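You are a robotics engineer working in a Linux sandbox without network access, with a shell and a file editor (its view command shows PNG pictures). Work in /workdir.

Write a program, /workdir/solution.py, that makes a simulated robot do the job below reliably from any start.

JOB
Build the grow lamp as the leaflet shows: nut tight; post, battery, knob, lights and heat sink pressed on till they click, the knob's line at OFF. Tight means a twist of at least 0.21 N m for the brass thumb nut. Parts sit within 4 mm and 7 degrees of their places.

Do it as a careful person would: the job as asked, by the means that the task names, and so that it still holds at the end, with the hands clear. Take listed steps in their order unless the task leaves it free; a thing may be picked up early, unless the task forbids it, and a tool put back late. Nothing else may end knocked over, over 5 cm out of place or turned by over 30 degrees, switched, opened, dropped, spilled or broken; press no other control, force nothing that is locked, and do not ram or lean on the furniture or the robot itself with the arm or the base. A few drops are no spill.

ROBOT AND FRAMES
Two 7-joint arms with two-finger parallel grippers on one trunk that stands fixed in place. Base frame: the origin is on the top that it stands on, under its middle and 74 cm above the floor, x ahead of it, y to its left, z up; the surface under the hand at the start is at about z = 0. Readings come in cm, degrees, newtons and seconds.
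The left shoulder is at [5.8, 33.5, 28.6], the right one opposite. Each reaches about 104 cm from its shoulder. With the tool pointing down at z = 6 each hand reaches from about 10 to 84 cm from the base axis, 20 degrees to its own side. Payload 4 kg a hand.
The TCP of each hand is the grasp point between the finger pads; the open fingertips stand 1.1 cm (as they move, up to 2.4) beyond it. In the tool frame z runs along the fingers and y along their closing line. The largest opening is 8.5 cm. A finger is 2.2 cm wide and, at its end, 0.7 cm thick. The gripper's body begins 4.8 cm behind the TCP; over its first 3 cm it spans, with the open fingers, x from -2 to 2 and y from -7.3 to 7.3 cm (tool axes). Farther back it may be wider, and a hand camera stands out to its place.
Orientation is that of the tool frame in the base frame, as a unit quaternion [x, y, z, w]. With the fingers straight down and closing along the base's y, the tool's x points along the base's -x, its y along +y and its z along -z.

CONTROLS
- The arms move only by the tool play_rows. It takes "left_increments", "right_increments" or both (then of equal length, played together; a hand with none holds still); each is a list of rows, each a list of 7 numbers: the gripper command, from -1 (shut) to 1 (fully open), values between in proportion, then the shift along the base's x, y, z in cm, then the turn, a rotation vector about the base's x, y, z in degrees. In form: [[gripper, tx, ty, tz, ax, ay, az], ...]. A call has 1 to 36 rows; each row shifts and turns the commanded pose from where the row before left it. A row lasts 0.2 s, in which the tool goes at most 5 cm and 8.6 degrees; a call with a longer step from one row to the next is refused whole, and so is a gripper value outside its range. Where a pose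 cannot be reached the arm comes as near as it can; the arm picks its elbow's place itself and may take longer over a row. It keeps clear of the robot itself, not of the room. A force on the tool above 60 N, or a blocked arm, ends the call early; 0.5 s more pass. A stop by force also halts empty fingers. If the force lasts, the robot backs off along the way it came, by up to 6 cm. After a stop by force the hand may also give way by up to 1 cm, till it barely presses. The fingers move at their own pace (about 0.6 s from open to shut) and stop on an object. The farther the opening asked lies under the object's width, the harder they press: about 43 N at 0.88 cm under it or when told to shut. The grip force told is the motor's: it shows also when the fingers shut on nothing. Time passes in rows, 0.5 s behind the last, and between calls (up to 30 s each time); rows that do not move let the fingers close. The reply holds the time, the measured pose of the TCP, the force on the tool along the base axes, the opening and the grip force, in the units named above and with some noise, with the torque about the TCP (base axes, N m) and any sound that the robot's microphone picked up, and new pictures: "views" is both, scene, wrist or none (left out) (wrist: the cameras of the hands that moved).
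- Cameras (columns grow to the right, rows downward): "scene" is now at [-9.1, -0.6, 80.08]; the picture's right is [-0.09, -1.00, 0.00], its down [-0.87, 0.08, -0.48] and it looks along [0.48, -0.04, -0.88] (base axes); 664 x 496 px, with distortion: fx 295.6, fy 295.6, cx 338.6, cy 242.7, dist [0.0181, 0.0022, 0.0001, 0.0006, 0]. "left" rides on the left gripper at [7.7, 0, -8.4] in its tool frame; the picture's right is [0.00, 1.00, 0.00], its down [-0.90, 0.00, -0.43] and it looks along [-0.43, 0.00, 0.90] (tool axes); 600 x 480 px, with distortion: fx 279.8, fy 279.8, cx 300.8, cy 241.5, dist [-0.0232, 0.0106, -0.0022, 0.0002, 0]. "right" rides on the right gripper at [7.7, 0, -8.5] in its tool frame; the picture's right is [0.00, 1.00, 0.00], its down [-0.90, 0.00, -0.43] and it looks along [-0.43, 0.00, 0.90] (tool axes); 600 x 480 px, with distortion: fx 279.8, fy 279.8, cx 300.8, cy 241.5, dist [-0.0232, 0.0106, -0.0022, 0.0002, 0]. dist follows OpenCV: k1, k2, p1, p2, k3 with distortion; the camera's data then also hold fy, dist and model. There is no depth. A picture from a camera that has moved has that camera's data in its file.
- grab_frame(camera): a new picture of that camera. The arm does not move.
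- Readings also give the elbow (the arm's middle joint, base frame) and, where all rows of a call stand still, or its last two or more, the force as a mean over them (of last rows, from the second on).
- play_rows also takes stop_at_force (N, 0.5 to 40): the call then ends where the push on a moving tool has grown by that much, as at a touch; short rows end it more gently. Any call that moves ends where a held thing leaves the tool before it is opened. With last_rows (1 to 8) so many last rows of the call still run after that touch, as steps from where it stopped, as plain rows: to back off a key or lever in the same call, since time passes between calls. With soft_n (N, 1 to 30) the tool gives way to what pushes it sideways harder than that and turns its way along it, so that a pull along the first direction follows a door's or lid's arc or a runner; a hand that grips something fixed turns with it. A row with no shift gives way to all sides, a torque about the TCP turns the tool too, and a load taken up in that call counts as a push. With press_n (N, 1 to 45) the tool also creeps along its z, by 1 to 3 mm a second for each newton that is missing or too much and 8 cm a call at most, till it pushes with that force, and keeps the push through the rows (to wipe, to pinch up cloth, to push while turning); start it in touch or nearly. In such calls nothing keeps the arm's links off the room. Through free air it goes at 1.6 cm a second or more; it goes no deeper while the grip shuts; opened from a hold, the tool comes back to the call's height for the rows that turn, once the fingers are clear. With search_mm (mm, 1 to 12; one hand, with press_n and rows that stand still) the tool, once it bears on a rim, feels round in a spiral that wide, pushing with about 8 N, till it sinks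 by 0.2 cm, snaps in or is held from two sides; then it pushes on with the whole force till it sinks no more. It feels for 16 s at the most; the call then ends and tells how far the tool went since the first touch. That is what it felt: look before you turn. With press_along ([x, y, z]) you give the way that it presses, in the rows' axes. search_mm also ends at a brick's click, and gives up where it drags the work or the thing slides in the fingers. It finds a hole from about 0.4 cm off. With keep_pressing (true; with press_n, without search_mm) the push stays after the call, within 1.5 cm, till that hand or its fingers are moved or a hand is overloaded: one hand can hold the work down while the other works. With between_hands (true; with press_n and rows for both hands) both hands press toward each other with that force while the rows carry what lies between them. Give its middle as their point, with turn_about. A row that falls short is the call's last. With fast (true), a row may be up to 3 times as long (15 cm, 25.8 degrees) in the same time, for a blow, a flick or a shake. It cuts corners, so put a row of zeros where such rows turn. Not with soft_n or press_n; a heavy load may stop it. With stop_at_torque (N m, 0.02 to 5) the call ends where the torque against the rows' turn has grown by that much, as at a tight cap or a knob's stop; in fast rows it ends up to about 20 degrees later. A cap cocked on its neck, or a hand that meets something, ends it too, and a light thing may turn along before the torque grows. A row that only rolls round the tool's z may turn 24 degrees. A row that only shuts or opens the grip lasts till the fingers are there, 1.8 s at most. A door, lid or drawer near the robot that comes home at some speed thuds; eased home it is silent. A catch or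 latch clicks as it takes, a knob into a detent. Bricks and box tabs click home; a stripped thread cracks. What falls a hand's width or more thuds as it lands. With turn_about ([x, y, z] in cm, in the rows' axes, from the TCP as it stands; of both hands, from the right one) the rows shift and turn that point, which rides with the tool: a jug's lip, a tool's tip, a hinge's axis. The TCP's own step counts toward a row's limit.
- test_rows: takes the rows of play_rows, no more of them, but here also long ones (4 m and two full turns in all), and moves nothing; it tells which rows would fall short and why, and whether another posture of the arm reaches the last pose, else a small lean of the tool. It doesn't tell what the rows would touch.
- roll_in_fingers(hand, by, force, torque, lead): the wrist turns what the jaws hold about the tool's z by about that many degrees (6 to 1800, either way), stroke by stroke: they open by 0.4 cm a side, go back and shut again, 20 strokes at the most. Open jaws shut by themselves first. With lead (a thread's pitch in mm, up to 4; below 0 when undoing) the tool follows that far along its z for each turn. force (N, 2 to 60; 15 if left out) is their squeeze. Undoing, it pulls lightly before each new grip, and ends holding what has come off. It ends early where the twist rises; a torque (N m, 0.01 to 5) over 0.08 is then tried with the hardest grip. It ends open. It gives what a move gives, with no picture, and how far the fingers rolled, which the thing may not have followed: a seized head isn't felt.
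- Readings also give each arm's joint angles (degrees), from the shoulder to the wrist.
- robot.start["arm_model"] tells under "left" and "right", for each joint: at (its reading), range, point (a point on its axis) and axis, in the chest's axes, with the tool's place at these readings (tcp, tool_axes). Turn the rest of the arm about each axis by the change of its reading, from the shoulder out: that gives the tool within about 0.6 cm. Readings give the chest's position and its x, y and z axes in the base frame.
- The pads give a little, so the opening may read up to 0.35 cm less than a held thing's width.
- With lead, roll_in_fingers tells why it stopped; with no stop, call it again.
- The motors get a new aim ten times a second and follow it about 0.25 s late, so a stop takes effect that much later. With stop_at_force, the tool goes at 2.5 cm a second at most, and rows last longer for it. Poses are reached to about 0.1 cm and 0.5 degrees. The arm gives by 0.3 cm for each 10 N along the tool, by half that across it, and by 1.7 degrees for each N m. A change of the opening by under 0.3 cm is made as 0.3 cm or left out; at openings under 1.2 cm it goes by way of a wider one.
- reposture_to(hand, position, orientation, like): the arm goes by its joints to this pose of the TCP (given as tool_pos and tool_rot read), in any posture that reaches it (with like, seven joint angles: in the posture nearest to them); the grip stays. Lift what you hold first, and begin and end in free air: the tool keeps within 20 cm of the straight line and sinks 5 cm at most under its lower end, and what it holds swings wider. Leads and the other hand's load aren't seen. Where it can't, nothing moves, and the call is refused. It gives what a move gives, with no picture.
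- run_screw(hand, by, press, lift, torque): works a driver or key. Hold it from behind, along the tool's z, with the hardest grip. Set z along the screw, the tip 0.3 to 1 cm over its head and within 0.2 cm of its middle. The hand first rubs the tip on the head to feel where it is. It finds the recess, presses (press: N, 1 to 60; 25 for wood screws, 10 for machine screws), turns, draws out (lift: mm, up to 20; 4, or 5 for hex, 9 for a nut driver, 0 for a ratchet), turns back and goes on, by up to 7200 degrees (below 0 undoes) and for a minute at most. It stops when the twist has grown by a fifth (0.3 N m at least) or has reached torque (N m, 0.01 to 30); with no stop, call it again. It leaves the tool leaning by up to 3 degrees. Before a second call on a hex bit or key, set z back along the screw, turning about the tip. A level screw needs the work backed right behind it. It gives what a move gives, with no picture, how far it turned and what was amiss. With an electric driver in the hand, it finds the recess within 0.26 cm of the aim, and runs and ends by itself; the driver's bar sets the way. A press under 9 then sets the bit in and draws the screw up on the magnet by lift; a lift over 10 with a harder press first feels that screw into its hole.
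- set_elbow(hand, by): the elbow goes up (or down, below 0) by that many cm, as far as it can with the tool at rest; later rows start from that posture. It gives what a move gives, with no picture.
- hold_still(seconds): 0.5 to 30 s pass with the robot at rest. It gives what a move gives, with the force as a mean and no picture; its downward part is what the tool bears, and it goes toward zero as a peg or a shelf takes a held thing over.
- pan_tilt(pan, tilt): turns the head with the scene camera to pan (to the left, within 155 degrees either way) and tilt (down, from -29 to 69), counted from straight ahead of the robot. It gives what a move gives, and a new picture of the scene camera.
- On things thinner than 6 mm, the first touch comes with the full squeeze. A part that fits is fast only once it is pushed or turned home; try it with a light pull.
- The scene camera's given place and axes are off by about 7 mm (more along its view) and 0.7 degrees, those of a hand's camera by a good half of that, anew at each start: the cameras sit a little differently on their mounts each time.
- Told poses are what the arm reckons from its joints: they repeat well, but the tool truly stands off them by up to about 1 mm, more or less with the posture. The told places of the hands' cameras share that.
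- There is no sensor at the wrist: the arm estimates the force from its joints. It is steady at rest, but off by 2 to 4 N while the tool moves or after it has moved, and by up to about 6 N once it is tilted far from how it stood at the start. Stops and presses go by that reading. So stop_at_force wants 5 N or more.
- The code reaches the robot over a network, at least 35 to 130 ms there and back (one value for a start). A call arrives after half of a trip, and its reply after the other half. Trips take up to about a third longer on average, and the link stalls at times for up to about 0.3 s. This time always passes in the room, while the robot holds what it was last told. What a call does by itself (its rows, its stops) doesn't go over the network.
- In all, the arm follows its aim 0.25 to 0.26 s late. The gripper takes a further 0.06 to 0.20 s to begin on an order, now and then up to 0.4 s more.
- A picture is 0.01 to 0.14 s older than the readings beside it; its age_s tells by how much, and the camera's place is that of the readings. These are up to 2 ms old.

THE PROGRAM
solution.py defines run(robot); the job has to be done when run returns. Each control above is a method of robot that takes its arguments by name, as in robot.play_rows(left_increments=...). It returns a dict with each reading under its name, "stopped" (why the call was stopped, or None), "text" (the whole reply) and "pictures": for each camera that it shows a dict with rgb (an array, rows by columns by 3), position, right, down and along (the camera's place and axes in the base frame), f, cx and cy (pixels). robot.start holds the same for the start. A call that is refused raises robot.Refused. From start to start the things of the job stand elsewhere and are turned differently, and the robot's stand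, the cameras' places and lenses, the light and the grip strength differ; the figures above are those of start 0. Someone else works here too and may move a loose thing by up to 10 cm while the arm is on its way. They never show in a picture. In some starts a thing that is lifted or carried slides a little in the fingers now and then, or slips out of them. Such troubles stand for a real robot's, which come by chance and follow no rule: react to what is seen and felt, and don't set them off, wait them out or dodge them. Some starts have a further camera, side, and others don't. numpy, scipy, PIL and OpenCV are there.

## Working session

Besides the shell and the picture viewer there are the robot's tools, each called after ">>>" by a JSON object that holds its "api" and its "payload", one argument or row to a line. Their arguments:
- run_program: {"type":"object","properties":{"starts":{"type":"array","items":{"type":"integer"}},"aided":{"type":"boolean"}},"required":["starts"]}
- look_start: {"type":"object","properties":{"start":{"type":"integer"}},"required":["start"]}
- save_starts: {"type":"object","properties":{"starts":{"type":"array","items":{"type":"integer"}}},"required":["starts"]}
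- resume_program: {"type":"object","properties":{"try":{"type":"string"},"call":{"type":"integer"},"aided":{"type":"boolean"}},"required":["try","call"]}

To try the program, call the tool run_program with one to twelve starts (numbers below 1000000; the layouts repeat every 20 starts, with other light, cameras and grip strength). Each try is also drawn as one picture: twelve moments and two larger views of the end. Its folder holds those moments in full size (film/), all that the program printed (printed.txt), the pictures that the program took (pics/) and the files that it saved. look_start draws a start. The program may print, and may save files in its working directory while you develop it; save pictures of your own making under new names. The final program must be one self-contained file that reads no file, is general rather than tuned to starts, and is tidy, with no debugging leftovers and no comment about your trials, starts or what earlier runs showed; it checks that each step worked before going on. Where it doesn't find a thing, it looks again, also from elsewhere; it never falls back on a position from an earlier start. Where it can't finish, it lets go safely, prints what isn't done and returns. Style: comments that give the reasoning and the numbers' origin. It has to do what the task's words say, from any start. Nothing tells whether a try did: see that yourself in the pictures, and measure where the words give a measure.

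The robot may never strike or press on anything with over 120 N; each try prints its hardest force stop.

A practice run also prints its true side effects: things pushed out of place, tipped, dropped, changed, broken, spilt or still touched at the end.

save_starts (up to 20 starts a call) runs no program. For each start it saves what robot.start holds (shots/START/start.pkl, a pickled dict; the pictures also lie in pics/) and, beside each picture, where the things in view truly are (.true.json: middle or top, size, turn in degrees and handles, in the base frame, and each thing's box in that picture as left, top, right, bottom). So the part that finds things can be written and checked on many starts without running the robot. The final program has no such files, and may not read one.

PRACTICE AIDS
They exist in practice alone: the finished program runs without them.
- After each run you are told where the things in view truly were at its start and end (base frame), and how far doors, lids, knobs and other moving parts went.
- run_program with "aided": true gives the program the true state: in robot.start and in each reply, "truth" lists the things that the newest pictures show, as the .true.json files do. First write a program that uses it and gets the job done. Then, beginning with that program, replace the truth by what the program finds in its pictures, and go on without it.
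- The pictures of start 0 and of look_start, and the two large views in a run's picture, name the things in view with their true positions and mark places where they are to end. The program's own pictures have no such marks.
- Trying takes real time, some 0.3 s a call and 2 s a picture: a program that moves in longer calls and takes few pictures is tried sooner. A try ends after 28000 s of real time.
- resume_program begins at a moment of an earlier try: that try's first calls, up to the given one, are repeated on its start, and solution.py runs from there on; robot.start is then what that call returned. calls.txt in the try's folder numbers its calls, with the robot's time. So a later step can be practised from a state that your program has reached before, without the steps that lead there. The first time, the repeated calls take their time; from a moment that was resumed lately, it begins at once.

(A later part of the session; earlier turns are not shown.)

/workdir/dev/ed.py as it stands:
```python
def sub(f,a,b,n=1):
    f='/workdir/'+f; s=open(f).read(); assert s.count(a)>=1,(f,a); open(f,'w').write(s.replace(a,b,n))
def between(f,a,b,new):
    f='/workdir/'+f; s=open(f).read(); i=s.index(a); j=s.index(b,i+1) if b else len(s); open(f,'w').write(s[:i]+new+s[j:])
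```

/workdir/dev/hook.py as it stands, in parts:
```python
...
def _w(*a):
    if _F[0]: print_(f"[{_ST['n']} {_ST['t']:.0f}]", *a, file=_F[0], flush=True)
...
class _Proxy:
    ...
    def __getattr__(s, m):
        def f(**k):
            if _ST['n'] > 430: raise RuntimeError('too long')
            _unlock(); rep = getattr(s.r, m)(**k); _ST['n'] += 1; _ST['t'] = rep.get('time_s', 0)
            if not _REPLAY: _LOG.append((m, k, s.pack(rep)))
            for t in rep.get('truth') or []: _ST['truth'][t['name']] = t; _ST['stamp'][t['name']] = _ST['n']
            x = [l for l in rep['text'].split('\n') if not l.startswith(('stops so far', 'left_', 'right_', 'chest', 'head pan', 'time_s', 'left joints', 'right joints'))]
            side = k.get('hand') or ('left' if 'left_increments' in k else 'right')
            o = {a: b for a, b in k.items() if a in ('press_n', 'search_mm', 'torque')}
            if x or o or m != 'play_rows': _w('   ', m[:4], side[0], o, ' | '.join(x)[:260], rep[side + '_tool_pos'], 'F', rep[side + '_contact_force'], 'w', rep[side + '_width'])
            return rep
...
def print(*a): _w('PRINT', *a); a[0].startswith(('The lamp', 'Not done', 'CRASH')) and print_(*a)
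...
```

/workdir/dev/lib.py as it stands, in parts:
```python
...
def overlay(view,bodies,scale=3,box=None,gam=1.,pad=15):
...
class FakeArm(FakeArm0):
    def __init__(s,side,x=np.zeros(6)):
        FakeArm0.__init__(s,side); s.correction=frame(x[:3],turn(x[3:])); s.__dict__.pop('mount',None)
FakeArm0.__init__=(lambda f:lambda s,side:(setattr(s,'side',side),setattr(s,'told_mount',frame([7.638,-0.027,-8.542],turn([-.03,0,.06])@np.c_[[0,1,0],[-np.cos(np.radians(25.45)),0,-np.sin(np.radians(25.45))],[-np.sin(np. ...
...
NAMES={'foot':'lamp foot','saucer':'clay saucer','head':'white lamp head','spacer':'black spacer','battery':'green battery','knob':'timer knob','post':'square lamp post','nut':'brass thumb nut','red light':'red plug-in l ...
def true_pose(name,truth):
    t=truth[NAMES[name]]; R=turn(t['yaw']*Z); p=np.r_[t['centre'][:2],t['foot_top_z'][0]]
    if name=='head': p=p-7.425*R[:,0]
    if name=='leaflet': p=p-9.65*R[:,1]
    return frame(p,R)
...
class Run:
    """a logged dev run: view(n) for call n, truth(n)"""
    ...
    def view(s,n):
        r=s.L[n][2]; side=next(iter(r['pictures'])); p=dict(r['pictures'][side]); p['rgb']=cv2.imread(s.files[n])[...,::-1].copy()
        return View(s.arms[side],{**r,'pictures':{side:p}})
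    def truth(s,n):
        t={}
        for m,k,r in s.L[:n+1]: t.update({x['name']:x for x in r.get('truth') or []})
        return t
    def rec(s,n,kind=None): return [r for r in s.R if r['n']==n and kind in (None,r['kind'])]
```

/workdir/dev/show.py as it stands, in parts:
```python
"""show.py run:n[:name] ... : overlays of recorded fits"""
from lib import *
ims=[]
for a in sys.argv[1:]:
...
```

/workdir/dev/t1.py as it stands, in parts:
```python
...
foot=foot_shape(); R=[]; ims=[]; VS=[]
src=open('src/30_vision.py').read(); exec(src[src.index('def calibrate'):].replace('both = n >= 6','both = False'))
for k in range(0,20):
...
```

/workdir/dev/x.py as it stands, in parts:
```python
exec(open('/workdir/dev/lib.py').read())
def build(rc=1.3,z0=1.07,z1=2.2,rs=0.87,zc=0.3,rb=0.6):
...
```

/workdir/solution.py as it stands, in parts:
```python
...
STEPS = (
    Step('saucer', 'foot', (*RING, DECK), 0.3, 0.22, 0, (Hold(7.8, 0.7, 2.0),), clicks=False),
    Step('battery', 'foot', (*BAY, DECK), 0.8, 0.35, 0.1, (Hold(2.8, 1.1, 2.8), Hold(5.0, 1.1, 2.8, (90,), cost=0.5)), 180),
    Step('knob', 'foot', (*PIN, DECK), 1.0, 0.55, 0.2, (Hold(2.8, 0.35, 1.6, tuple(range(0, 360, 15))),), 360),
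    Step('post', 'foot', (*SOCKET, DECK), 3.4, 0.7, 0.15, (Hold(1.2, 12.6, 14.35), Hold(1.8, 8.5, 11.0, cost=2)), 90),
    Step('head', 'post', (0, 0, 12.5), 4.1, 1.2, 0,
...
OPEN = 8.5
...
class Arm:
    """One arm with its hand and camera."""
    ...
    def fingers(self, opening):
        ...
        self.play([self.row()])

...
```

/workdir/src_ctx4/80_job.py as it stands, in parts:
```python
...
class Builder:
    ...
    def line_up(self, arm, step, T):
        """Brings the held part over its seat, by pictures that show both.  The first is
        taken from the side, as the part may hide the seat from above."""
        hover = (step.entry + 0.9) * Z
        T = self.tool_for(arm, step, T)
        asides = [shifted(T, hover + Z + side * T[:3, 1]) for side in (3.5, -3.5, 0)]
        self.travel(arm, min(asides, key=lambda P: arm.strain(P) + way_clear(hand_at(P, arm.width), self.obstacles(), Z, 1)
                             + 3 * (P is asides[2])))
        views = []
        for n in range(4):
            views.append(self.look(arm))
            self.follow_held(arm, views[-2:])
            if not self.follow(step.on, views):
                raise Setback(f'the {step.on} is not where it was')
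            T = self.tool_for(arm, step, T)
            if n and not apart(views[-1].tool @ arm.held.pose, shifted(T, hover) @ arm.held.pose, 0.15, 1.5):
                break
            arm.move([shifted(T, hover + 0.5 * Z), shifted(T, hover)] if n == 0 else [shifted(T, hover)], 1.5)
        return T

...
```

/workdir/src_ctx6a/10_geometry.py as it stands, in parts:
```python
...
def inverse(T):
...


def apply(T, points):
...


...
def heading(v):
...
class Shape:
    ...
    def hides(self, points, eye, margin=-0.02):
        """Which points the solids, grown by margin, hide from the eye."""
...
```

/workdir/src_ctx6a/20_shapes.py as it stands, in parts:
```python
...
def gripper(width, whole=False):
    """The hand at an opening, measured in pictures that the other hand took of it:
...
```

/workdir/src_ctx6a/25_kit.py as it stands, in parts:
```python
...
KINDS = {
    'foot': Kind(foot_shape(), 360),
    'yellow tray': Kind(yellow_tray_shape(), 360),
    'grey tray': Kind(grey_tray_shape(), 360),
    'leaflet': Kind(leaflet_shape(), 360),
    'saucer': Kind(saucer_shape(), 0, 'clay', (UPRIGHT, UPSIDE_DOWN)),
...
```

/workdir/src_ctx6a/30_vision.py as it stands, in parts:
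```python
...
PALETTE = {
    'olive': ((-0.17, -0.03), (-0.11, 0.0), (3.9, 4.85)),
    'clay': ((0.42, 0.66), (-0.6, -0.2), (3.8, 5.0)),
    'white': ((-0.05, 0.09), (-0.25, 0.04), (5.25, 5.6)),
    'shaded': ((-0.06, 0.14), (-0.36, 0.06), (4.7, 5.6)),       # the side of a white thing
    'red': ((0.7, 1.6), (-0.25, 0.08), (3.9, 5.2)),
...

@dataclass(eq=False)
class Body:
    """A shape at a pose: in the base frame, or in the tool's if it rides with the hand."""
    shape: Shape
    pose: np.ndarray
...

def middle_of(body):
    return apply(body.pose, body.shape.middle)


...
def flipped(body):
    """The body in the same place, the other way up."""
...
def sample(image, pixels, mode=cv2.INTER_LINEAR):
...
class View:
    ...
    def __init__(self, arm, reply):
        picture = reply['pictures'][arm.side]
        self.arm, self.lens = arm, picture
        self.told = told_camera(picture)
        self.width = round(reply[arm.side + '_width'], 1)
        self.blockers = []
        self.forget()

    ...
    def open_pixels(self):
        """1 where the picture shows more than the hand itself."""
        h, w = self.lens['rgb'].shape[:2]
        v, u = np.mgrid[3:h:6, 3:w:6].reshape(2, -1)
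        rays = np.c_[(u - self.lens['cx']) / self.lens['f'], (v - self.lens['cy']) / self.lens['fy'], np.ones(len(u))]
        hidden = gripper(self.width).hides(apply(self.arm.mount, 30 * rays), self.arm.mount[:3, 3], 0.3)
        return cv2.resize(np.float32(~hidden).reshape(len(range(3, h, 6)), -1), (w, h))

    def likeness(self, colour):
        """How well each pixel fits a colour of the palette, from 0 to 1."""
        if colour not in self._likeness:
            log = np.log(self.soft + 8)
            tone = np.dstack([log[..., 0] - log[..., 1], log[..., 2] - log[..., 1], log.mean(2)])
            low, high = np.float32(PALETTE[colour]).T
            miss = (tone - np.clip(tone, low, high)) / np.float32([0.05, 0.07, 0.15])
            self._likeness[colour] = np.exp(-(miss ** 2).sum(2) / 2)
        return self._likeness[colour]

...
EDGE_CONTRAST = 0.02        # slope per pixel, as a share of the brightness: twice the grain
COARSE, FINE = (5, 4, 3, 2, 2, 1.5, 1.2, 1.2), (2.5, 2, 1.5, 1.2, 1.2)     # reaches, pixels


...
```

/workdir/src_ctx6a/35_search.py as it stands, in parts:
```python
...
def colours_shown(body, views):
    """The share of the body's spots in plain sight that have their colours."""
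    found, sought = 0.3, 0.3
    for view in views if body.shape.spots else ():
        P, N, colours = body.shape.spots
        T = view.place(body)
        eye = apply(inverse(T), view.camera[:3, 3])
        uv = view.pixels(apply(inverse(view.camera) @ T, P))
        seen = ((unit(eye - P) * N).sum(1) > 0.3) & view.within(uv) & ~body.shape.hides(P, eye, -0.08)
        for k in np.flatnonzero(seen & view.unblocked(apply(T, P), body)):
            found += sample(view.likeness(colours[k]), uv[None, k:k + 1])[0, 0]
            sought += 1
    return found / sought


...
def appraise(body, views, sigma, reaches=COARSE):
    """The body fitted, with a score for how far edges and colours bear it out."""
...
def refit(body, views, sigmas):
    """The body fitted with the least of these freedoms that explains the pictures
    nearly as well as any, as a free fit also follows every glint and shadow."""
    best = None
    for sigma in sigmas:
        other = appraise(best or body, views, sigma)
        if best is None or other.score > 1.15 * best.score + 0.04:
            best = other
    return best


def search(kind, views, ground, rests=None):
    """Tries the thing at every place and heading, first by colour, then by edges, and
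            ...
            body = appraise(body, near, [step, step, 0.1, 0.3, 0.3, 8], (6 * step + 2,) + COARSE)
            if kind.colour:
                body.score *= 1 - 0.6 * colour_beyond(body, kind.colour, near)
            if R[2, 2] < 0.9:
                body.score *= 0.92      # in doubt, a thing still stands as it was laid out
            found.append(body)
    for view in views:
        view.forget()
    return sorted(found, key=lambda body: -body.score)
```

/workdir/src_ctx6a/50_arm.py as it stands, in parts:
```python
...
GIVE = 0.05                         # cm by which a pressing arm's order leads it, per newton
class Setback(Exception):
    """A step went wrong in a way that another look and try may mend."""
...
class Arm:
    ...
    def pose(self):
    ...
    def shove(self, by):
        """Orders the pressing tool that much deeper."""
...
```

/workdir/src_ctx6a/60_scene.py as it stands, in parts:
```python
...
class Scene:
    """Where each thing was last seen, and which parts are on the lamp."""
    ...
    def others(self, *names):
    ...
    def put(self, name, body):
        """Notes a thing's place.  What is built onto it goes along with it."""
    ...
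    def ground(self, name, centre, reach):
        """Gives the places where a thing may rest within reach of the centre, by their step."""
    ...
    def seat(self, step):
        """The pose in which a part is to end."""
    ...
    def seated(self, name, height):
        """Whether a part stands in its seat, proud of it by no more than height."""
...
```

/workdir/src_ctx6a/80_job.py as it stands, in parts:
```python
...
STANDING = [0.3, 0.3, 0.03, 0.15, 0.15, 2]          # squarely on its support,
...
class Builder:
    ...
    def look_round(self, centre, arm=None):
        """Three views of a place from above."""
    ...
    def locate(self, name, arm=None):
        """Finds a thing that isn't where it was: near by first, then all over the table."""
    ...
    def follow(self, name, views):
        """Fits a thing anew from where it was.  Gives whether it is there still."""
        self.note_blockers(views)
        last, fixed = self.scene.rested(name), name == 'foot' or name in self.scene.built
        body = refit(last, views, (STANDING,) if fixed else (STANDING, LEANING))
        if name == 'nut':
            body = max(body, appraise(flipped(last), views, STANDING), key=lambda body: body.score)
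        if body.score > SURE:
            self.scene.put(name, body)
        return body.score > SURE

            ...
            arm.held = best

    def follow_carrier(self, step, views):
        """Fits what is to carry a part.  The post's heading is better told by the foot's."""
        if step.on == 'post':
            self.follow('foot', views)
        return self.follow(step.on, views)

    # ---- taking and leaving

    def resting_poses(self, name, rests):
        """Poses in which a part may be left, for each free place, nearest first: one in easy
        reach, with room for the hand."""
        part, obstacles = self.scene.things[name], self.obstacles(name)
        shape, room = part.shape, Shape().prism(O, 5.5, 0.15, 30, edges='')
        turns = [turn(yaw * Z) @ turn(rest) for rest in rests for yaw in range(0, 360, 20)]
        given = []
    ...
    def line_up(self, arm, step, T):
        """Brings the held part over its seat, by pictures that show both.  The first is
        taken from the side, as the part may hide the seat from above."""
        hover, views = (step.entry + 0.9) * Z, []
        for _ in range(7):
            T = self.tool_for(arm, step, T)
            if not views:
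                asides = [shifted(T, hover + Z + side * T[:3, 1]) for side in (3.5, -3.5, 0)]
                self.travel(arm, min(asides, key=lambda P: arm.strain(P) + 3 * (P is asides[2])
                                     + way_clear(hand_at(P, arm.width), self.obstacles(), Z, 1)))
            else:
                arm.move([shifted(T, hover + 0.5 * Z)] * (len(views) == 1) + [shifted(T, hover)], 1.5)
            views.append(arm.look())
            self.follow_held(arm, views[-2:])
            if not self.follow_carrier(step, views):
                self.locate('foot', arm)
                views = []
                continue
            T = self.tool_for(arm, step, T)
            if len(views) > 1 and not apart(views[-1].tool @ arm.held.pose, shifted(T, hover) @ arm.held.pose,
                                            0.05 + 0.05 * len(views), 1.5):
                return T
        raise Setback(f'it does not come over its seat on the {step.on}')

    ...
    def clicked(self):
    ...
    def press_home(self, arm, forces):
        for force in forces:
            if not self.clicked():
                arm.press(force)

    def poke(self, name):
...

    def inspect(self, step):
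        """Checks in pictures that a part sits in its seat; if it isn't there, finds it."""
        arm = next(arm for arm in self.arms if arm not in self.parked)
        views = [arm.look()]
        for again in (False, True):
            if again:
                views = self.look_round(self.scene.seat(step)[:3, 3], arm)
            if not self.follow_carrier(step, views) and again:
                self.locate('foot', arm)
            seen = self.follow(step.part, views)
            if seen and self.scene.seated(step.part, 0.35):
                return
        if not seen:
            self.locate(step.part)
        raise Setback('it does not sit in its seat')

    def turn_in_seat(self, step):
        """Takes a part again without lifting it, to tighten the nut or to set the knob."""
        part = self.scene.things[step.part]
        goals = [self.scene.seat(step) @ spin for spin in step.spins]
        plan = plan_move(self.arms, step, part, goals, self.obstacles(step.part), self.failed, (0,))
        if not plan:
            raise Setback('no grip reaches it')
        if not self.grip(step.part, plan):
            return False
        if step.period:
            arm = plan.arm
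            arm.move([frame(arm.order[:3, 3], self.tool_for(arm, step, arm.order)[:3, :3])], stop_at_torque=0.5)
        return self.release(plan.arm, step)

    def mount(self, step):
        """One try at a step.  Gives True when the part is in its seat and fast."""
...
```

View /workdir/view/a.png

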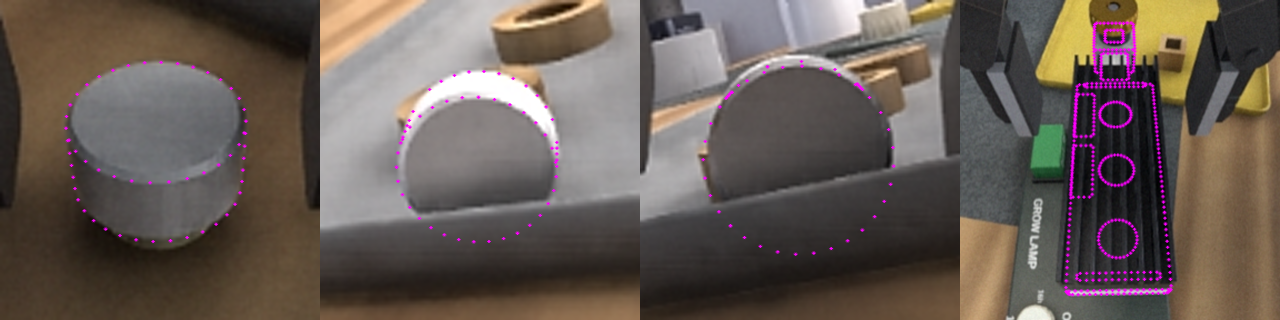

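```bash
cd /workdir/dev; cat > e1.py <<'E'
from ed import *
f='src/30_vision.py'
sub(f,'''

@dataclass(eq=False)
class Body:''','''

def likeness(rgb, colour, shade=0.0):
    """How well pixels fit a colour of the palette, which may be darker by shade, from 0 to 1."""
    log = np.log(rgb + 8)
    tone = np.dstack([log[..., 0] - log[..., 1], log[..., 2] - log[..., 1], log.mean(2)])
    low, high = np.float32(PALETTE[colour]).T
    miss = (tone - np.clip(tone, low - np.float32(shade * Z), high)) / np.float32([0.05, 0.07, 0.15])
    return np.exp(-(miss ** 2).sum(2) / 2)


@dataclass(eq=False)
class Body:''')
between(f,'''        """How well each pixel fits a colour of the palette''','        return self._likeness[colour]','''        if colour not in self._likeness:
            self._likeness[colour] = likeness(self.soft, colour)
''')
sub(f,'''        self.blockers = []
''','''        self.held, self.blockers = [arm.held] if arm.held else [], []
''')
sub(f,'''more than the hand itself."""''','''more than the hand and what it holds."""''')
sub(f,'''        hidden = gripper(self.width).hides(apply(self.arm.mount, 30 * rays), self.arm.mount[:3, 3], 0.3)
''','''        hidden = np.zeros(len(rays), bool)
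        for body in [Body(gripper(self.width), np.eye(4))] + self.held:
            T = inverse(body.pose) @ self.arm.mount
            hidden |= body.shape.hides(apply(T, 30 * rays), T[:3, 3], 0.3)
''')
sub(f,'''COARSE, FINE = (5, 4, 3, 2, 2, 1.5, 1.2, 1.2), (2.5, 2, 1.5, 1.2, 1.2)     # reaches, pixels
''','''# The reaches, in pixels, by which a fit closes in:
FINE = (2.5, 2, 1.5, 1.2, 1.2)
COARSE = (5, 4, 3, 2, 2, 1.5, 1.2, 1.2)
WIDE = (10, 8, 7, 6) + COARSE       # from near by, this doesn't catch on the wrong side of a thin wall
''')
f='src/35_search.py'
sub(f,'''            found += sample(view.likeness(colours[k]), uv[None, k:k + 1])[0, 0]
''','''            # In the hand's shadow, or turned from the light, white is a third as bright.
            rgb = sample(view.soft, uv[None, k:k + 1])
            found += max(likeness(rgb, colours[k])[0, 0], 0.75 * likeness(rgb, colours[k], 1.2)[0, 0])
''')
sub(f,'''        other = appraise(best or body, views, sigma)
''','''        other = max((appraise(best or body, views, sigma, reaches) for reaches in (COARSE, WIDE)), key=score_of)
''')
sub(f,"return sorted(found, key=lambda body: -body.score)","return sorted(found, key=score_of, reverse=True)")
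sub('src/30_vision.py','''def middle_of(body):''','''def score_of(body):
    return body.score


def middle_of(body):''')
f='src/80_job.py'
sub(f,"body = max(body, appraise(flipped(last), views, STANDING), key=lambda body: body.score)","body = max(body, appraise(flipped(last), views, STANDING), key=score_of)")
between(f,'    def follow_carrier','    # ---- taking and leaving','')
sub(f,'if not self.follow_carrier(step, views):\n                self.locate','if not self.follow(step.on, views):\n                self.locate')
between(f,'    def inspect','    def turn_in_seat','''    def inspect(self, step):
        """Checks in pictures that a part sits in its seat; if it isn't there, finds it."""
        arm = next(arm for arm in self.arms if arm not in self.parked)
        for look in range(3):
            views = self.look_round(self.scene.seat(step)[:3, 3], arm) if look else [arm.look()]
            there, seen = self.follow(step.on, views), self.follow(step.part, views)
            if seen and self.scene.seated(step.part, 0.35):
                return
            if look and (there or seen):
                break
            if look == 1:       # the lamp has been moved, and the part may have gone with it
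                self.locate('foot', arm)
                self.scene.put(step.part, Body(KINDS[step.part].shape, self.scene.seat(step)))
        if not seen:
            self.locate(step.part)
        raise Setback('it does not sit in its seat')

''')
sub(f,'''        if not self.clicked():
            arm.shove(0.25)     # the force is read up to 4 N high, and a tight fit takes 45: add some 8 N
''','''        for _ in range(2):      # the force is read up to 4 N high, and a tight fit takes 45: add 5 N at a time
            if not self.clicked():
                arm.shove(5 * GIVE)
''')
sub('dev/lib.py',"s.__dict__.pop('mount',None)","s.__dict__.pop('mount',None); s.held=None")
E
python e1.py; cd ..; python dev/show.py 019_start12:241 019_start15:237 019_start15:247; cat > dev/t11.py <<'E'
"""foot search on the part-built lamp"""
from lib import *
import time
def scene_at(R,n,but=()):
    sc=Scene(); tr=R.truth(n)
    for k in NAMES:
        if NAMES[k] in tr and k not in but: sc.things[k]=Body(KINDS[k].shape,true_pose(k,tr))
    return sc
if __name__=='__main__':
    R=Run('019_start11'); ns=[n for n in sorted(R.files) if 162<=n<=167]; h=R.rec(161,'held')[0]; R.arms['left'].held=Body(KINDS['head'].shape,inverse(h['tool'])@h['pose'],True)
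    vs=[R.view(n) for n in ns]; sc=scene_at(R,167,['head'])
    for v in vs: v.blockers=sc.others()+v.held
    F=search(KINDS['foot'],vs,sc.ground('foot',(25,-5),22)); print([(middle_of(f).round(1).tolist(),round(heading(f.pose[:3,0])),round(f.score,2)) for f in F])
    cv2.imwrite('view/a.png',np.hstack([overlay(v,F[:1],.8,box=[0,0,600,480]) for v in vs]))
E
python dev/t11.py
```

```text
019_start12:241 white light s0.33 edges 0.84 colours 0.73
019_start15:237 white light s0.42 edges 0.75 colours 0.78
019_start15:247 white light s0.17 edges 0.61 colours 0.76
[([25.5, -5.5, 2.3], -162, np.float64(0.69)), ([25.0, -4.7, 2.3], 21, np.float64(0.25)), ([32.8, 1.3, 2.1], 107, np.float64(0.18))]
```

View /workdir/view/a.png

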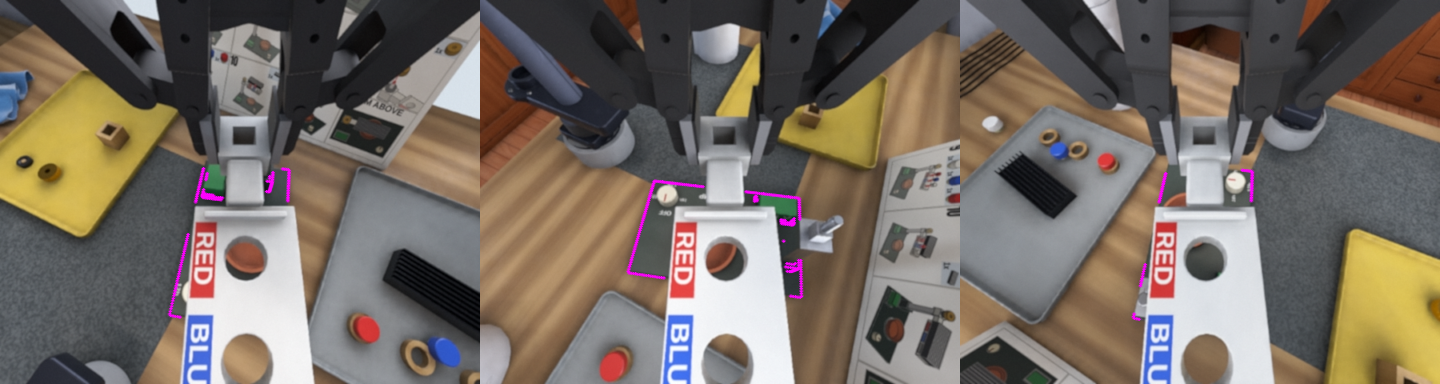

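```bash
cd /workdir; cat > dev/drop.py <<'E'

# ==== fault injection (development only): drops a few parts in mid-carry
_move = Arm.move; _DROP = {}
def _dropping(arm, path, step=4.5, **k):
    if not _DROP:
        rng = np.random.default_rng(int(abs(sum(arm.robot.start['left_joint angles'])) * 10 + arm.robot.start['pictures']['left']['rgb'].sum() % 1000))
        _DROP.update({STEPS[i].part: rng.uniform(0.25, 0.95) for i in rng.choice(11, 3, replace=False)}); _DROP['x'] = 0; _w('DROPS', _DROP)
    name = arm.held and _NAME[id(arm.held.shape)]
    if name in _DROP and step == 3.0 and len(path) > 8 and arm.opening == 0:
        i = int(_DROP.pop(name) * (len(path) - 4))
        _move(arm, path[:i + 1], step); arm.opening = min(arm.width + 2, OPEN); _move(arm, path[i + 1:i + 3], step); arm.fingers(0)
        _w('INJECTED again', name, arm.pose[:3, 3]); arm.trail = []
        return False
    return _move(arm, path, step, **k)
Arm.move = _dropping
E
sed -i "s/_ST\['n'\] > 430/_ST['n'] > 750/" dev/hook.py; cat mk.sh; ./mk.sh dev/drop.py; tail -3 solution.py
```

```text
#!/bin/sh
cd /workdir; if [ "$1" = final ]; then cat src/*.py > solution.py; else cat src/*.py dev/hook.py $1 > solution.py; fi; python3 -m py_compile solution.py
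        return False
    return _move(arm, path, step, **k)
Arm.move = _dropping
```

>>> {"api": "run_program", "payload": {
  "starts": [16,17,18,19,23,26,28,29],
  "aided": true
}}

```text
start 16: the program ran to its end; ended at 623 s after 261 calls; force stops 0; side effects: pressed on window with the arm or base; picture: runs/020_start16/film.png
truly, at the start (base frame, cm): lamp foot middle [28.1, -10.5, 2.3], turned -21.0 degrees; clay saucer middle [37.0, 26.5, 1.4], turned -90.0 degrees; white lamp head middle [37.5, -35.9, 1.4], turned -90.0 degrees; black spacer middle [22.0, 28.0, 0.8], turned -90.0 degrees; green battery middle [22.0, 15.0, 1.8], turned -90.0 degrees; timer knob middle [28.2, 27.5, 1.3], turned -90.0 degrees; square lamp post middle [32.0, 16.5, 8.7], turned -90.0 degrees; brass thumb nut middle [22.0, 22.0, 1.1], turned -90.0 degrees; red plug-in light middle [21.5, -29.5, 1.5], turned -90.0 degrees; blue plug-in light middle [21.5, -36.0, 1.5], turned -90.0 degrees; white plug-in light middle [23.9, -43.6, 1.5], turned -95.0 degrees; black heat sink middle [29.2, -36.0, 1.6], turned -90.0 degrees; grow lamp leaflet middle [55.5, -7.0, 13.3], turned -90.0 degrees; grey lamp tray middle [30.0, -36.0, 0.7], turned -90.0 degrees; yellow lamp tray middle [30.0, 22.0, 1.7], turned -90.0 degrees
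truly, at the end (base frame, cm): lamp foot middle [28.1, -10.5, 2.3], turned -21.0 degrees; clay saucer middle [30.3, -9.2, 2.2], turned -146.0 degrees; white lamp head middle [37.5, -35.9, 1.4], turned -90.0 degrees; black spacer middle [22.0, 28.0, 0.8], turned -90.0 degrees; green battery middle [19.6, -11.7, 2.6], turned 159.0 degrees; timer knob middle [34.5, -17.4, 2.1], turned -21.0 degrees; square lamp post middle [24.7, 2.8, 8.3], turned -106.0 degrees; brass thumb nut middle [22.0, 22.0, 1.1], turned -90.0 degrees; red plug-in light middle [21.5, -29.5, 1.5], turned -90.0 degrees; blue plug-in light middle [21.5, -36.0, 1.5], turned -90.0 degrees; white plug-in light middle [23.9, -43.6, 1.5], turned -95.0 degrees; black heat sink middle [29.2, -36.0, 1.6], turned -90.0 degrees; tube plug middle [49.3, -67.0, 0.7], turned 90.0 degrees; tube plug middle [49.3, -68.9, 0.7], turned 90.0 degrees; blue towel middle [21.9, 47.0, 2.0], its own corners [[20.0, 47.3, 0.1], [13.5, 42.8, 1.2], [30.0, 41.6, 1.5], [36.3, 43.4, 0.1]], 21% lying open; tube plug middle [49.3, -70.8, 0.7], turned 90.0 degrees
Not done: post, head, spacer, nut, red light, blue light, white light, heat sink

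start 17: the program ran to its end; ended at 373 s after 142 calls; force stops 0; side effects: lamp knob is still touched; picture: runs/020_start17/film.png
truly, at the start (base frame, cm): lamp foot middle [31.3, 3.5, 2.3], turned -179.0 degrees; clay saucer middle [41.4, 35.6, 1.4], turned -92.0 degrees; white lamp head middle [42.5, -25.9, 1.4], turned -90.0 degrees; black spacer middle [26.5, 37.7, 0.8], turned -92.0 degrees; green battery middle [26.0, 24.7, 1.8], turned -92.0 degrees; timer knob middle [32.7, 36.9, 1.3], turned -92.0 degrees; square lamp post middle [36.1, 25.8, 8.7], turned -92.0 degrees; brass thumb nut middle [26.3, 31.7, 1.1], turned -92.0 degrees; red plug-in light middle [26.4, -15.7, 1.5], turned 29.0 degrees; blue plug-in light middle [26.5, -26.0, 1.5], turned -90.0 degrees; white plug-in light middle [23.1, -42.0, 1.1], turned 32.0 degrees; black heat sink middle [34.2, -26.0, 1.6], turned -90.0 degrees; grow lamp leaflet middle [61.1, 4.4, 13.3], turned -91.0 degrees; yellow lamp tray middle [34.3, 31.4, 1.7], turned -92.0 degrees; blue towel middle [26.9, 57.0, 2.0], its own corners [[25.0, 57.3, 0.1], [18.5, 52.8, 1.2], [35.0, 51.6, 1.5], [41.3, 53.4, 0.1]], 21% lying open; grey lamp tray middle [35.0, -26.0, 0.7], turned -90.0 degrees
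truly, at the end (base frame, cm): lamp foot middle [31.3, 3.5, 2.3], turned -179.0 degrees; clay saucer middle [29.8, 1.5, 2.2], turned -61.0 degrees; white lamp head middle [42.5, -25.9, 1.4], turned -90.0 degrees; black spacer middle [26.5, 37.7, 0.8], turned -92.0 degrees; green battery middle [38.7, 7.9, 2.6], turned -179.0 degrees; timer knob middle [45.0, -31.0, 22.3], turned 72.0 degrees; square lamp post middle [36.1, 25.8, 8.7], turned -92.0 degrees; brass thumb nut middle [26.3, 31.7, 1.1], turned -92.0 degrees; red plug-in light middle [26.4, -15.7, 1.5], turned 29.0 degrees; blue plug-in light middle [26.5, -26.0, 1.5], turned -90.0 degrees; white plug-in light middle [23.1, -42.0, 1.1], turned 32.0 degrees; black heat sink middle [34.2, -26.0, 1.6], turned -90.0 degrees; grey lamp tray middle [35.0, -26.0, 0.7], turned -90.0 degrees; drip tube middle [26.5, -57.0, 0.2]; drip tube middle [26.5, -58.9, 0.2]; drip tube middle [26.5, -60.8, 0.2]
Not done: knob, post, head, spacer, nut, red light, blue light, white light, heat sink

start 18: the program ran to its end; ended at 904 s after 309 calls; force stops 0; side effects: none; picture: runs/020_start18/film.png
truly, at the start (base frame, cm): lamp foot middle [27.0, -1.7, 2.3], turned -179.0 degrees; clay saucer middle [35.6, 32.9, 1.4], turned -90.0 degrees; white lamp head middle [36.7, -29.6, 1.4], turned -88.0 degrees; black spacer middle [20.6, 34.5, 0.8], turned -90.0 degrees; green battery middle [20.5, 21.5, 1.8], turned -90.0 degrees; timer knob middle [26.8, 33.9, 1.3], turned -90.0 degrees; square lamp post middle [30.5, 22.9, 8.7], turned -90.0 degrees; brass thumb nut middle [20.6, 28.5, 1.1], turned -90.0 degrees; red plug-in light middle [25.5, -20.6, 1.5], turned -59.0 degrees; blue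 plug-in light middle [22.8, -31.5, 1.5], turned -171.0 degrees; white plug-in light middle [18.0, -41.6, 1.5], turned 150.0 degrees; black heat sink middle [28.4, -30.0, 1.6], turned -88.0 degrees; grow lamp leaflet middle [55.5, -2.0, 13.3], turned -90.0 degrees; yellow lamp tray middle [28.6, 28.4, 1.7], turned -90.0 degrees; grey lamp tray middle [29.2, -30.0, 0.7], turned -88.0 degrees
truly, at the end (base frame, cm): lamp foot middle [27.0, -1.7, 2.3], turned -179.0 degrees; clay saucer middle [25.6, -3.8, 2.2], turned 105.0 degrees; white lamp head middle [28.1, -4.2, 14.7], turned -180.0 degrees; green battery middle [34.5, 2.6, 2.6], turned -179.0 degrees; timer knob middle [18.5, 2.4, 2.1], turned -180.0 degrees; square lamp post middle [35.5, -4.1, 9.5], turned -89.0 degrees; brass thumb nut middle [35.5, -4.1, 17.2], turned -101.0 degrees; red plug-in light middle [24.6, -21.5, 1.6], turned -52.0 degrees; blue plug-in light middle [22.8, -31.5, 1.5], turned -171.0 degrees; white plug-in light middle [18.0, -41.6, 1.5], turned 150.0 degrees; black heat sink middle [28.4, -30.0, 1.6], turned -88.0 degrees; tube plug middle [49.3, -62.0, 0.7], turned 90.0 degrees; tube plug middle [49.3, -63.9, 0.7], turned 90.0 degrees; tube plug middle [49.3, -65.8, 0.7], turned 90.0 degrees; blue towel middle [21.9, 52.0, 2.0], its own corners [[20.0, 52.3, 0.1], [13.5, 47.8, 1.2], [30.0, 46.6, 1.5], [36.3, 48.4, 0.1]], 21% lying open; tube plug middle [49.3, -67.7, 0.7], turned 90.0 degrees
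Not done: red light, blue light, white light, heat sink

start 19: the program ran to its end; ended at 1090 s after 386 calls; force stops 0; side effects: none; picture: runs/020_start19/film.png
truly, at the start (base frame, cm): lamp foot middle [26.7, -1.3, 2.3], turned -152.0 degrees; clay saucer middle [36.1, 32.0, 1.4], turned -87.0 degrees; white lamp head middle [37.5, -30.9, 1.4], turned -90.0 degrees; black spacer middle [21.1, 32.7, 0.8], turned -87.0 degrees; green battery middle [21.7, 19.7, 1.8], turned -87.0 degrees; timer knob middle [27.3, 32.5, 1.3], turned -87.0 degrees; square lamp post middle [31.6, 21.7, 8.7], turned -87.0 degrees; brass thumb nut middle [21.4, 26.7, 1.1], turned -87.0 degrees; red plug-in light middle [25.8, -16.0, 1.1], turned -16.0 degrees; blue plug-in light middle [21.5, -31.0, 1.5], turned -90.0 degrees; white plug-in light middle [23.7, -41.1, 1.5], turned -171.0 degrees; black heat sink middle [29.2, -31.0, 1.6], turned -90.0 degrees; grow lamp leaflet middle [55.5, -2.0, 13.3], turned -90.0 degrees; yellow lamp tray middle [29.4, 27.1, 1.7], turned -87.0 degrees; grey lamp tray middle [30.0, -31.0, 0.7], turned -90.0 degrees; blue towel middle [21.9, 52.0, 2.0], its own corners [[20.0, 52.3, 0.1], [13.4, 47.8, 1.2], [30.0, 46.6, 1.5], [36.3, 48.4, 0.1]], 21% lying open
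truly, at the end (base frame, cm): lamp foot middle [26.7, -1.3, 2.3], turned -152.0 degrees; clay saucer middle [26.1, -3.6, 2.5], turned -65.0 degrees; white lamp head middle [28.8, -3.0, 14.7], turned -152.0 degrees; black spacer middle [35.5, 0.5, 16.1], turned -120.0 degrees; green battery middle [31.4, 5.9, 2.6], turned -151.0 degrees; timer knob middle [17.2, -1.6, 2.1], turned -152.0 degrees; square lamp post middle [35.4, 0.4, 9.5], turned -62.0 degrees; brass thumb nut middle [35.4, 0.4, 17.2], turned -128.0 degrees; black heat sink middle [26.5, -4.2, 16.3], turned -153.0 degrees; tube plug middle [49.3, -62.0, 0.7], turned 90.0 degrees; tube plug middle [49.3, -63.9, 0.7], turned 90.0 degrees; tube plug middle [49.3, -65.8, 0.7], turned 90.0 degrees; blue towel middle [21.9, 52.0, 2.0], its own corners [[20.0, 52.3, 0.1], [13.4, 47.8, 1.2], [30.0, 46.6, 1.5], [36.3, 48.4, 0.1]], 21% lying open; tube plug middle [49.3, -67.7, 0.7], turned 90.0 degrees; tube plug middle [49.3, -69.6, 0.7], turned 90.0 degrees; drip tube middle [21.5, -62.0, 0.2]
The lamp is built.

start 23: the program ran to its end; ended at 1097 s after 385 calls; force stops 0; side effects: none; picture: runs/020_start23/film.png
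truly, at the start (base frame, cm): lamp foot middle [28.3, -4.9, 2.3], turned 166.0 degrees; clay saucer middle [37.0, 31.5, 1.4], turned -90.0 degrees; white lamp head middle [37.5, -30.9, 1.4], turned -90.0 degrees; black spacer middle [22.0, 33.0, 0.8], turned -90.0 degrees; green battery middle [22.0, 20.0, 1.8], turned -90.0 degrees; timer knob middle [28.2, 32.5, 1.3], turned -90.0 degrees; square lamp post middle [32.0, 21.5, 8.7], turned -90.0 degrees; brass thumb nut middle [22.0, 27.0, 1.1], turned -90.0 degrees; red plug-in light middle [23.6, -20.5, 1.5], turned 33.0 degrees; blue plug-in light middle [21.5, -31.0, 1.5], turned -90.0 degrees; white plug-in light middle [21.9, -42.3, 1.5], turned 86.0 degrees; black heat sink middle [29.2, -31.0, 1.6], turned -90.0 degrees; grow lamp leaflet middle [55.5, -2.0, 13.3], turned -90.0 degrees; yellow lamp tray middle [30.0, 27.0, 1.7], turned -90.0 degrees; grey lamp tray middle [30.0, -31.0, 0.7], turned -90.0 degrees; blue towel middle [21.9, 52.0, 2.0], its own corners [[20.0, 52.3, 0.1], [13.5, 47.8, 1.2], [30.0, 46.6, 1.5], [36.3, 48.4, 0.1]], 21% lying open
truly, at the end (base frame, cm): lamp foot middle [28.1, -4.7, 2.3], turned 165.0 degrees; clay saucer middle [26.2, -6.3, 2.2], turned -102.0 degrees; white lamp head middle [28.5, -7.4, 14.7], turned 165.0 degrees; green battery middle [36.4, -2.5, 2.6], turned 165.0 degrees; timer knob middle [20.9, 1.5, 2.1], turned 166.0 degrees; square lamp post middle [35.7, -9.3, 9.5], turned -104.0 degrees; brass thumb nut middle [35.7, -9.3, 17.2], turned -162.0 degrees; black heat sink middle [26.0, -6.7, 16.3], turned -15.0 degrees; tube plug middle [49.3, -62.0, 0.7], turned 90.0 degrees; tube plug middle [49.3, -63.9, 0.7], turned 90.0 degrees; tube plug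 middle [49.3, -65.8, 0.7], turned 90.0 degrees; blue towel middle [21.9, 52.0, 2.0], its own corners [[20.0, 52.3, 0.1], [13.5, 47.8, 1.2], [30.0, 46.6, 1.5], [36.3, 48.4, 0.1]], 21% lying open; tube plug middle [49.3, -67.7, 0.7], turned 90.0 degrees; tube plug middle [49.3, -69.6, 0.7], turned 90.0 degrees; drip tube middle [21.5, -62.0, 0.2]; tube plug middle [49.3, -71.5, 0.7], turned 90.0 degrees
The lamp is built.

start 26: the program ran to its end; ended at 1017 s after 351 calls; force stops 0; side effects: none; picture: runs/020_start26/film.png
truly, at the start (base frame, cm): lamp foot middle [30.2, -8.3, 2.3], turned -4.0 degrees; clay saucer middle [35.4, 32.1, 1.4], turned -87.0 degrees; white lamp head middle [37.5, -30.9, 1.4], turned -90.0 degrees; black spacer middle [20.4, 32.9, 0.8], turned -87.0 degrees; green battery middle [21.0, 20.0, 1.8], turned -87.0 degrees; timer knob middle [26.6, 32.7, 1.3], turned -87.0 degrees; square lamp post middle [30.9, 21.9, 8.7], turned -87.0 degrees; brass thumb nut middle [20.7, 27.0, 1.1], turned -87.0 degrees; red plug-in light middle [21.5, -24.5, 1.5], turned -90.0 degrees; blue plug-in light middle [19.2, -38.5, 1.5], turned -85.0 degrees; white plug-in light middle [24.6, -46.5, 1.1], turned 131.0 degrees; black heat sink middle [29.2, -31.0, 1.6], turned -90.0 degrees; grow lamp leaflet middle [56.3, -3.2, 13.3], turned -91.0 degrees; grey lamp tray middle [30.0, -31.0, 0.7], turned -90.0 degrees; yellow lamp tray middle [28.7, 27.3, 1.7], turned -87.0 degrees
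truly, at the end (base frame, cm): lamp foot middle [30.2, -8.3, 2.3], turned -4.0 degrees; clay saucer middle [31.8, -6.3, 2.2], turned 24.0 degrees; white lamp head middle [29.3, -5.9, 14.7], turned -5.0 degrees; black spacer middle [21.9, -5.2, 16.1], turned -50.0 degrees; green battery middle [22.4, -12.0, 2.6], turned -4.0 degrees; timer knob middle [38.4, -13.0, 2.1], turned -4.0 degrees; square lamp post middle [21.9, -5.2, 9.5], turned 86.0 degrees; brass thumb nut middle [21.9, -5.2, 17.2], turned -103.0 degrees; black heat sink middle [31.8, -6.1, 16.3], turned -5.0 degrees; tube plug middle [49.3, -62.0, 0.7], turned 90.0 degrees; tube plug middle [49.3, -63.9, 0.7], turned 90.0 degrees; tube plug middle [49.3, -65.8, 0.7], turned 90.0 degrees; blue towel middle [21.9, 52.0, 2.0], its own corners [[20.0, 52.3, 0.1], [13.4, 47.8, 1.2], [30.0, 46.6, 1.5], [36.3, 48.4, 0.1]], 21% lying open; tube plug middle [49.3, -67.7, 0.7], turned 90.0 degrees; tube plug middle [49.3, -69.6, 0.7], turned 90.0 degrees; drip tube middle [21.5, -62.0, 0.2]
The lamp is built.

start 28: the program ran to its end; ended at 666 s after 291 calls; force stops 0; side effects: pressed on window with the arm or base; picture: runs/020_start28/film.png
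truly, at the start (base frame, cm): lamp foot middle [37.8, 1.2, 2.3], turned -108.0 degrees; clay saucer middle [41.0, 37.9, 1.4], turned -89.0 degrees; white lamp head middle [42.5, -25.9, 1.4], turned -90.0 degrees; black spacer middle [26.0, 39.2, 0.8], turned -89.0 degrees; green battery middle [26.1, 26.2, 1.8], turned -89.0 degrees; timer knob middle [32.2, 38.8, 1.3], turned -89.0 degrees; square lamp post middle [36.1, 27.8, 8.7], turned -89.0 degrees; brass thumb nut middle [26.0, 33.2, 1.1], turned -89.0 degrees; red plug-in light middle [30.2, -16.4, 1.5], turned -28.0 degrees; blue plug-in light middle [26.5, -26.0, 1.5], turned -90.0 degrees; white plug-in light middle [31.5, -35.9, 1.5], turned 106.0 degrees; black heat sink middle [34.2, -26.0, 1.6], turned -90.0 degrees; yellow lamp tray middle [34.0, 33.3, 1.7], turned -89.0 degrees; grow lamp leaflet middle [61.0, 2.2, 13.3], turned -90.0 degrees; blue towel middle [26.9, 57.0, 2.0], its own corners [[25.0, 57.3, 0.1], [18.5, 52.8, 1.2], [35.0, 51.6, 1.5], [41.3, 53.4, 0.1]], 21% lying open; grey lamp tray middle [35.0, -26.0, 0.7], turned -90.0 degrees
truly, at the end (base frame, cm): lamp foot middle [37.8, 1.2, 2.3], turned -108.0 degrees; clay saucer middle [39.2, -0.9, 2.2], turned 129.0 degrees; white lamp head middle [42.5, -25.9, 1.4], turned -90.0 degrees; black spacer middle [26.0, 39.2, 0.8], turned -89.0 degrees; green battery middle [36.1, 9.6, 2.6], turned -108.0 degrees; timer knob middle [31.2, -5.6, 2.1], turned -108.0 degrees; square lamp post middle [43.6, 13.0, 4.3], turned 69.0 degrees; brass thumb nut middle [26.1, 33.2, 1.1], turned -89.0 degrees; red plug-in light middle [30.2, -16.4, 1.5], turned -28.0 degrees; blue plug-in light middle [26.5, -26.0, 1.5], turned -90.0 degrees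; white plug-in light middle [31.5, -35.9, 1.5], turned 106.0 degrees; black heat sink middle [34.2, -26.0, 1.6], turned -90.0 degrees; blue towel middle [26.9, 57.0, 2.0], its own corners [[25.0, 57.3, 0.1], [18.5, 52.8, 1.2], [35.0, 51.6, 1.5], [41.3, 53.4, 0.1]], 21% lying open; drip tube middle [26.5, -57.0, 0.2]; drip tube middle [26.5, -58.9, 0.2]; drip tube middle [26.5, -60.8, 0.2]
Not done: post, head, spacer, nut, red light, blue light, white light, heat sink

start 29: the program ran to its end; ended at 2032 s after 751 calls; force stops 0; side effects: none; picture: runs/020_start29/film.png
truly, at the start (base frame, cm): lamp foot middle [27.7, -2.5, 2.3], turned -122.0 degrees; clay saucer middle [35.9, 30.6, 1.4], turned -90.0 degrees; white lamp head middle [37.5, -30.9, 1.4], turned -90.0 degrees; black spacer middle [20.9, 32.1, 0.8], turned -90.0 degrees; green battery middle [21.0, 19.1, 1.8], turned -90.0 degrees; timer knob middle [27.1, 31.6, 1.3], turned -90.0 degrees; square lamp post middle [31.0, 20.6, 8.7], turned -90.0 degrees; brass thumb nut middle [20.9, 26.1, 1.1], turned -90.0 degrees; red plug-in light middle [21.5, -24.5, 1.5], turned -90.0 degrees; blue plug-in light middle [21.5, -31.0, 1.5], turned -90.0 degrees; white plug-in light middle [23.3, -42.2, 1.5], turned 106.0 degrees; black heat sink middle [29.2, -31.0, 1.6], turned -90.0 degrees; grow lamp leaflet middle [55.5, -2.0, 13.3], turned -90.0 degrees; yellow lamp tray middle [28.9, 26.1, 1.7], turned -90.0 degrees; grey lamp tray middle [30.0, -31.0, 0.7], turned -90.0 degrees; blue towel middle [21.9, 52.0, 2.0], its own corners [[20.0, 52.3, 0.1], [13.4, 47.8, 1.2], [30.0, 46.6, 1.5], [36.3, 48.4, 0.1]], 21% lying open
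truly, at the end (base frame, cm): lamp foot middle [27.8, -2.5, 2.3], turned -122.0 degrees; clay saucer middle [28.7, -4.9, 2.2], turned 173.0 degrees; white lamp head middle [30.5, -3.0, 14.7], turned -122.0 degrees; green battery middle [28.2, 6.0, 2.6], turned -122.0 degrees; timer knob middle [19.7, -7.5, 2.1], turned -122.0 degrees; square lamp post middle [34.4, 3.3, 9.5], turned -32.0 degrees; brass thumb nut middle [34.4, 3.3, 17.2], turned -130.0 degrees; red plug-in light middle [31.1, -1.9, 15.2], turned -33.0 degrees; white plug-in light middle [23.3, -42.2, 1.5], turned 106.0 degrees; black heat sink middle [29.2, -31.0, 1.6], turned -90.0 degrees; grow lamp leaflet middle [55.5, -2.0, 13.3], turned -90.0 degrees; tube plug middle [49.3, -62.0, 0.7], turned 90.0 degrees; tube plug middle [49.3, -63.9, 0.7], turned 90.0 degrees; tube plug middle [49.3, -65.8, 0.7], turned 90.0 degrees; tube plug middle [49.3, -67.7, 0.7], turned 90.0 degrees; tube plug middle [49.3, -69.6, 0.7], turned 90.0 degrees
CRASH 'n'] > 750: raise RuntimeError('too long')
                       ^^^^^^^^^^^^^^^^^^^^^^^^^^^^^^
RuntimeError: too long
```

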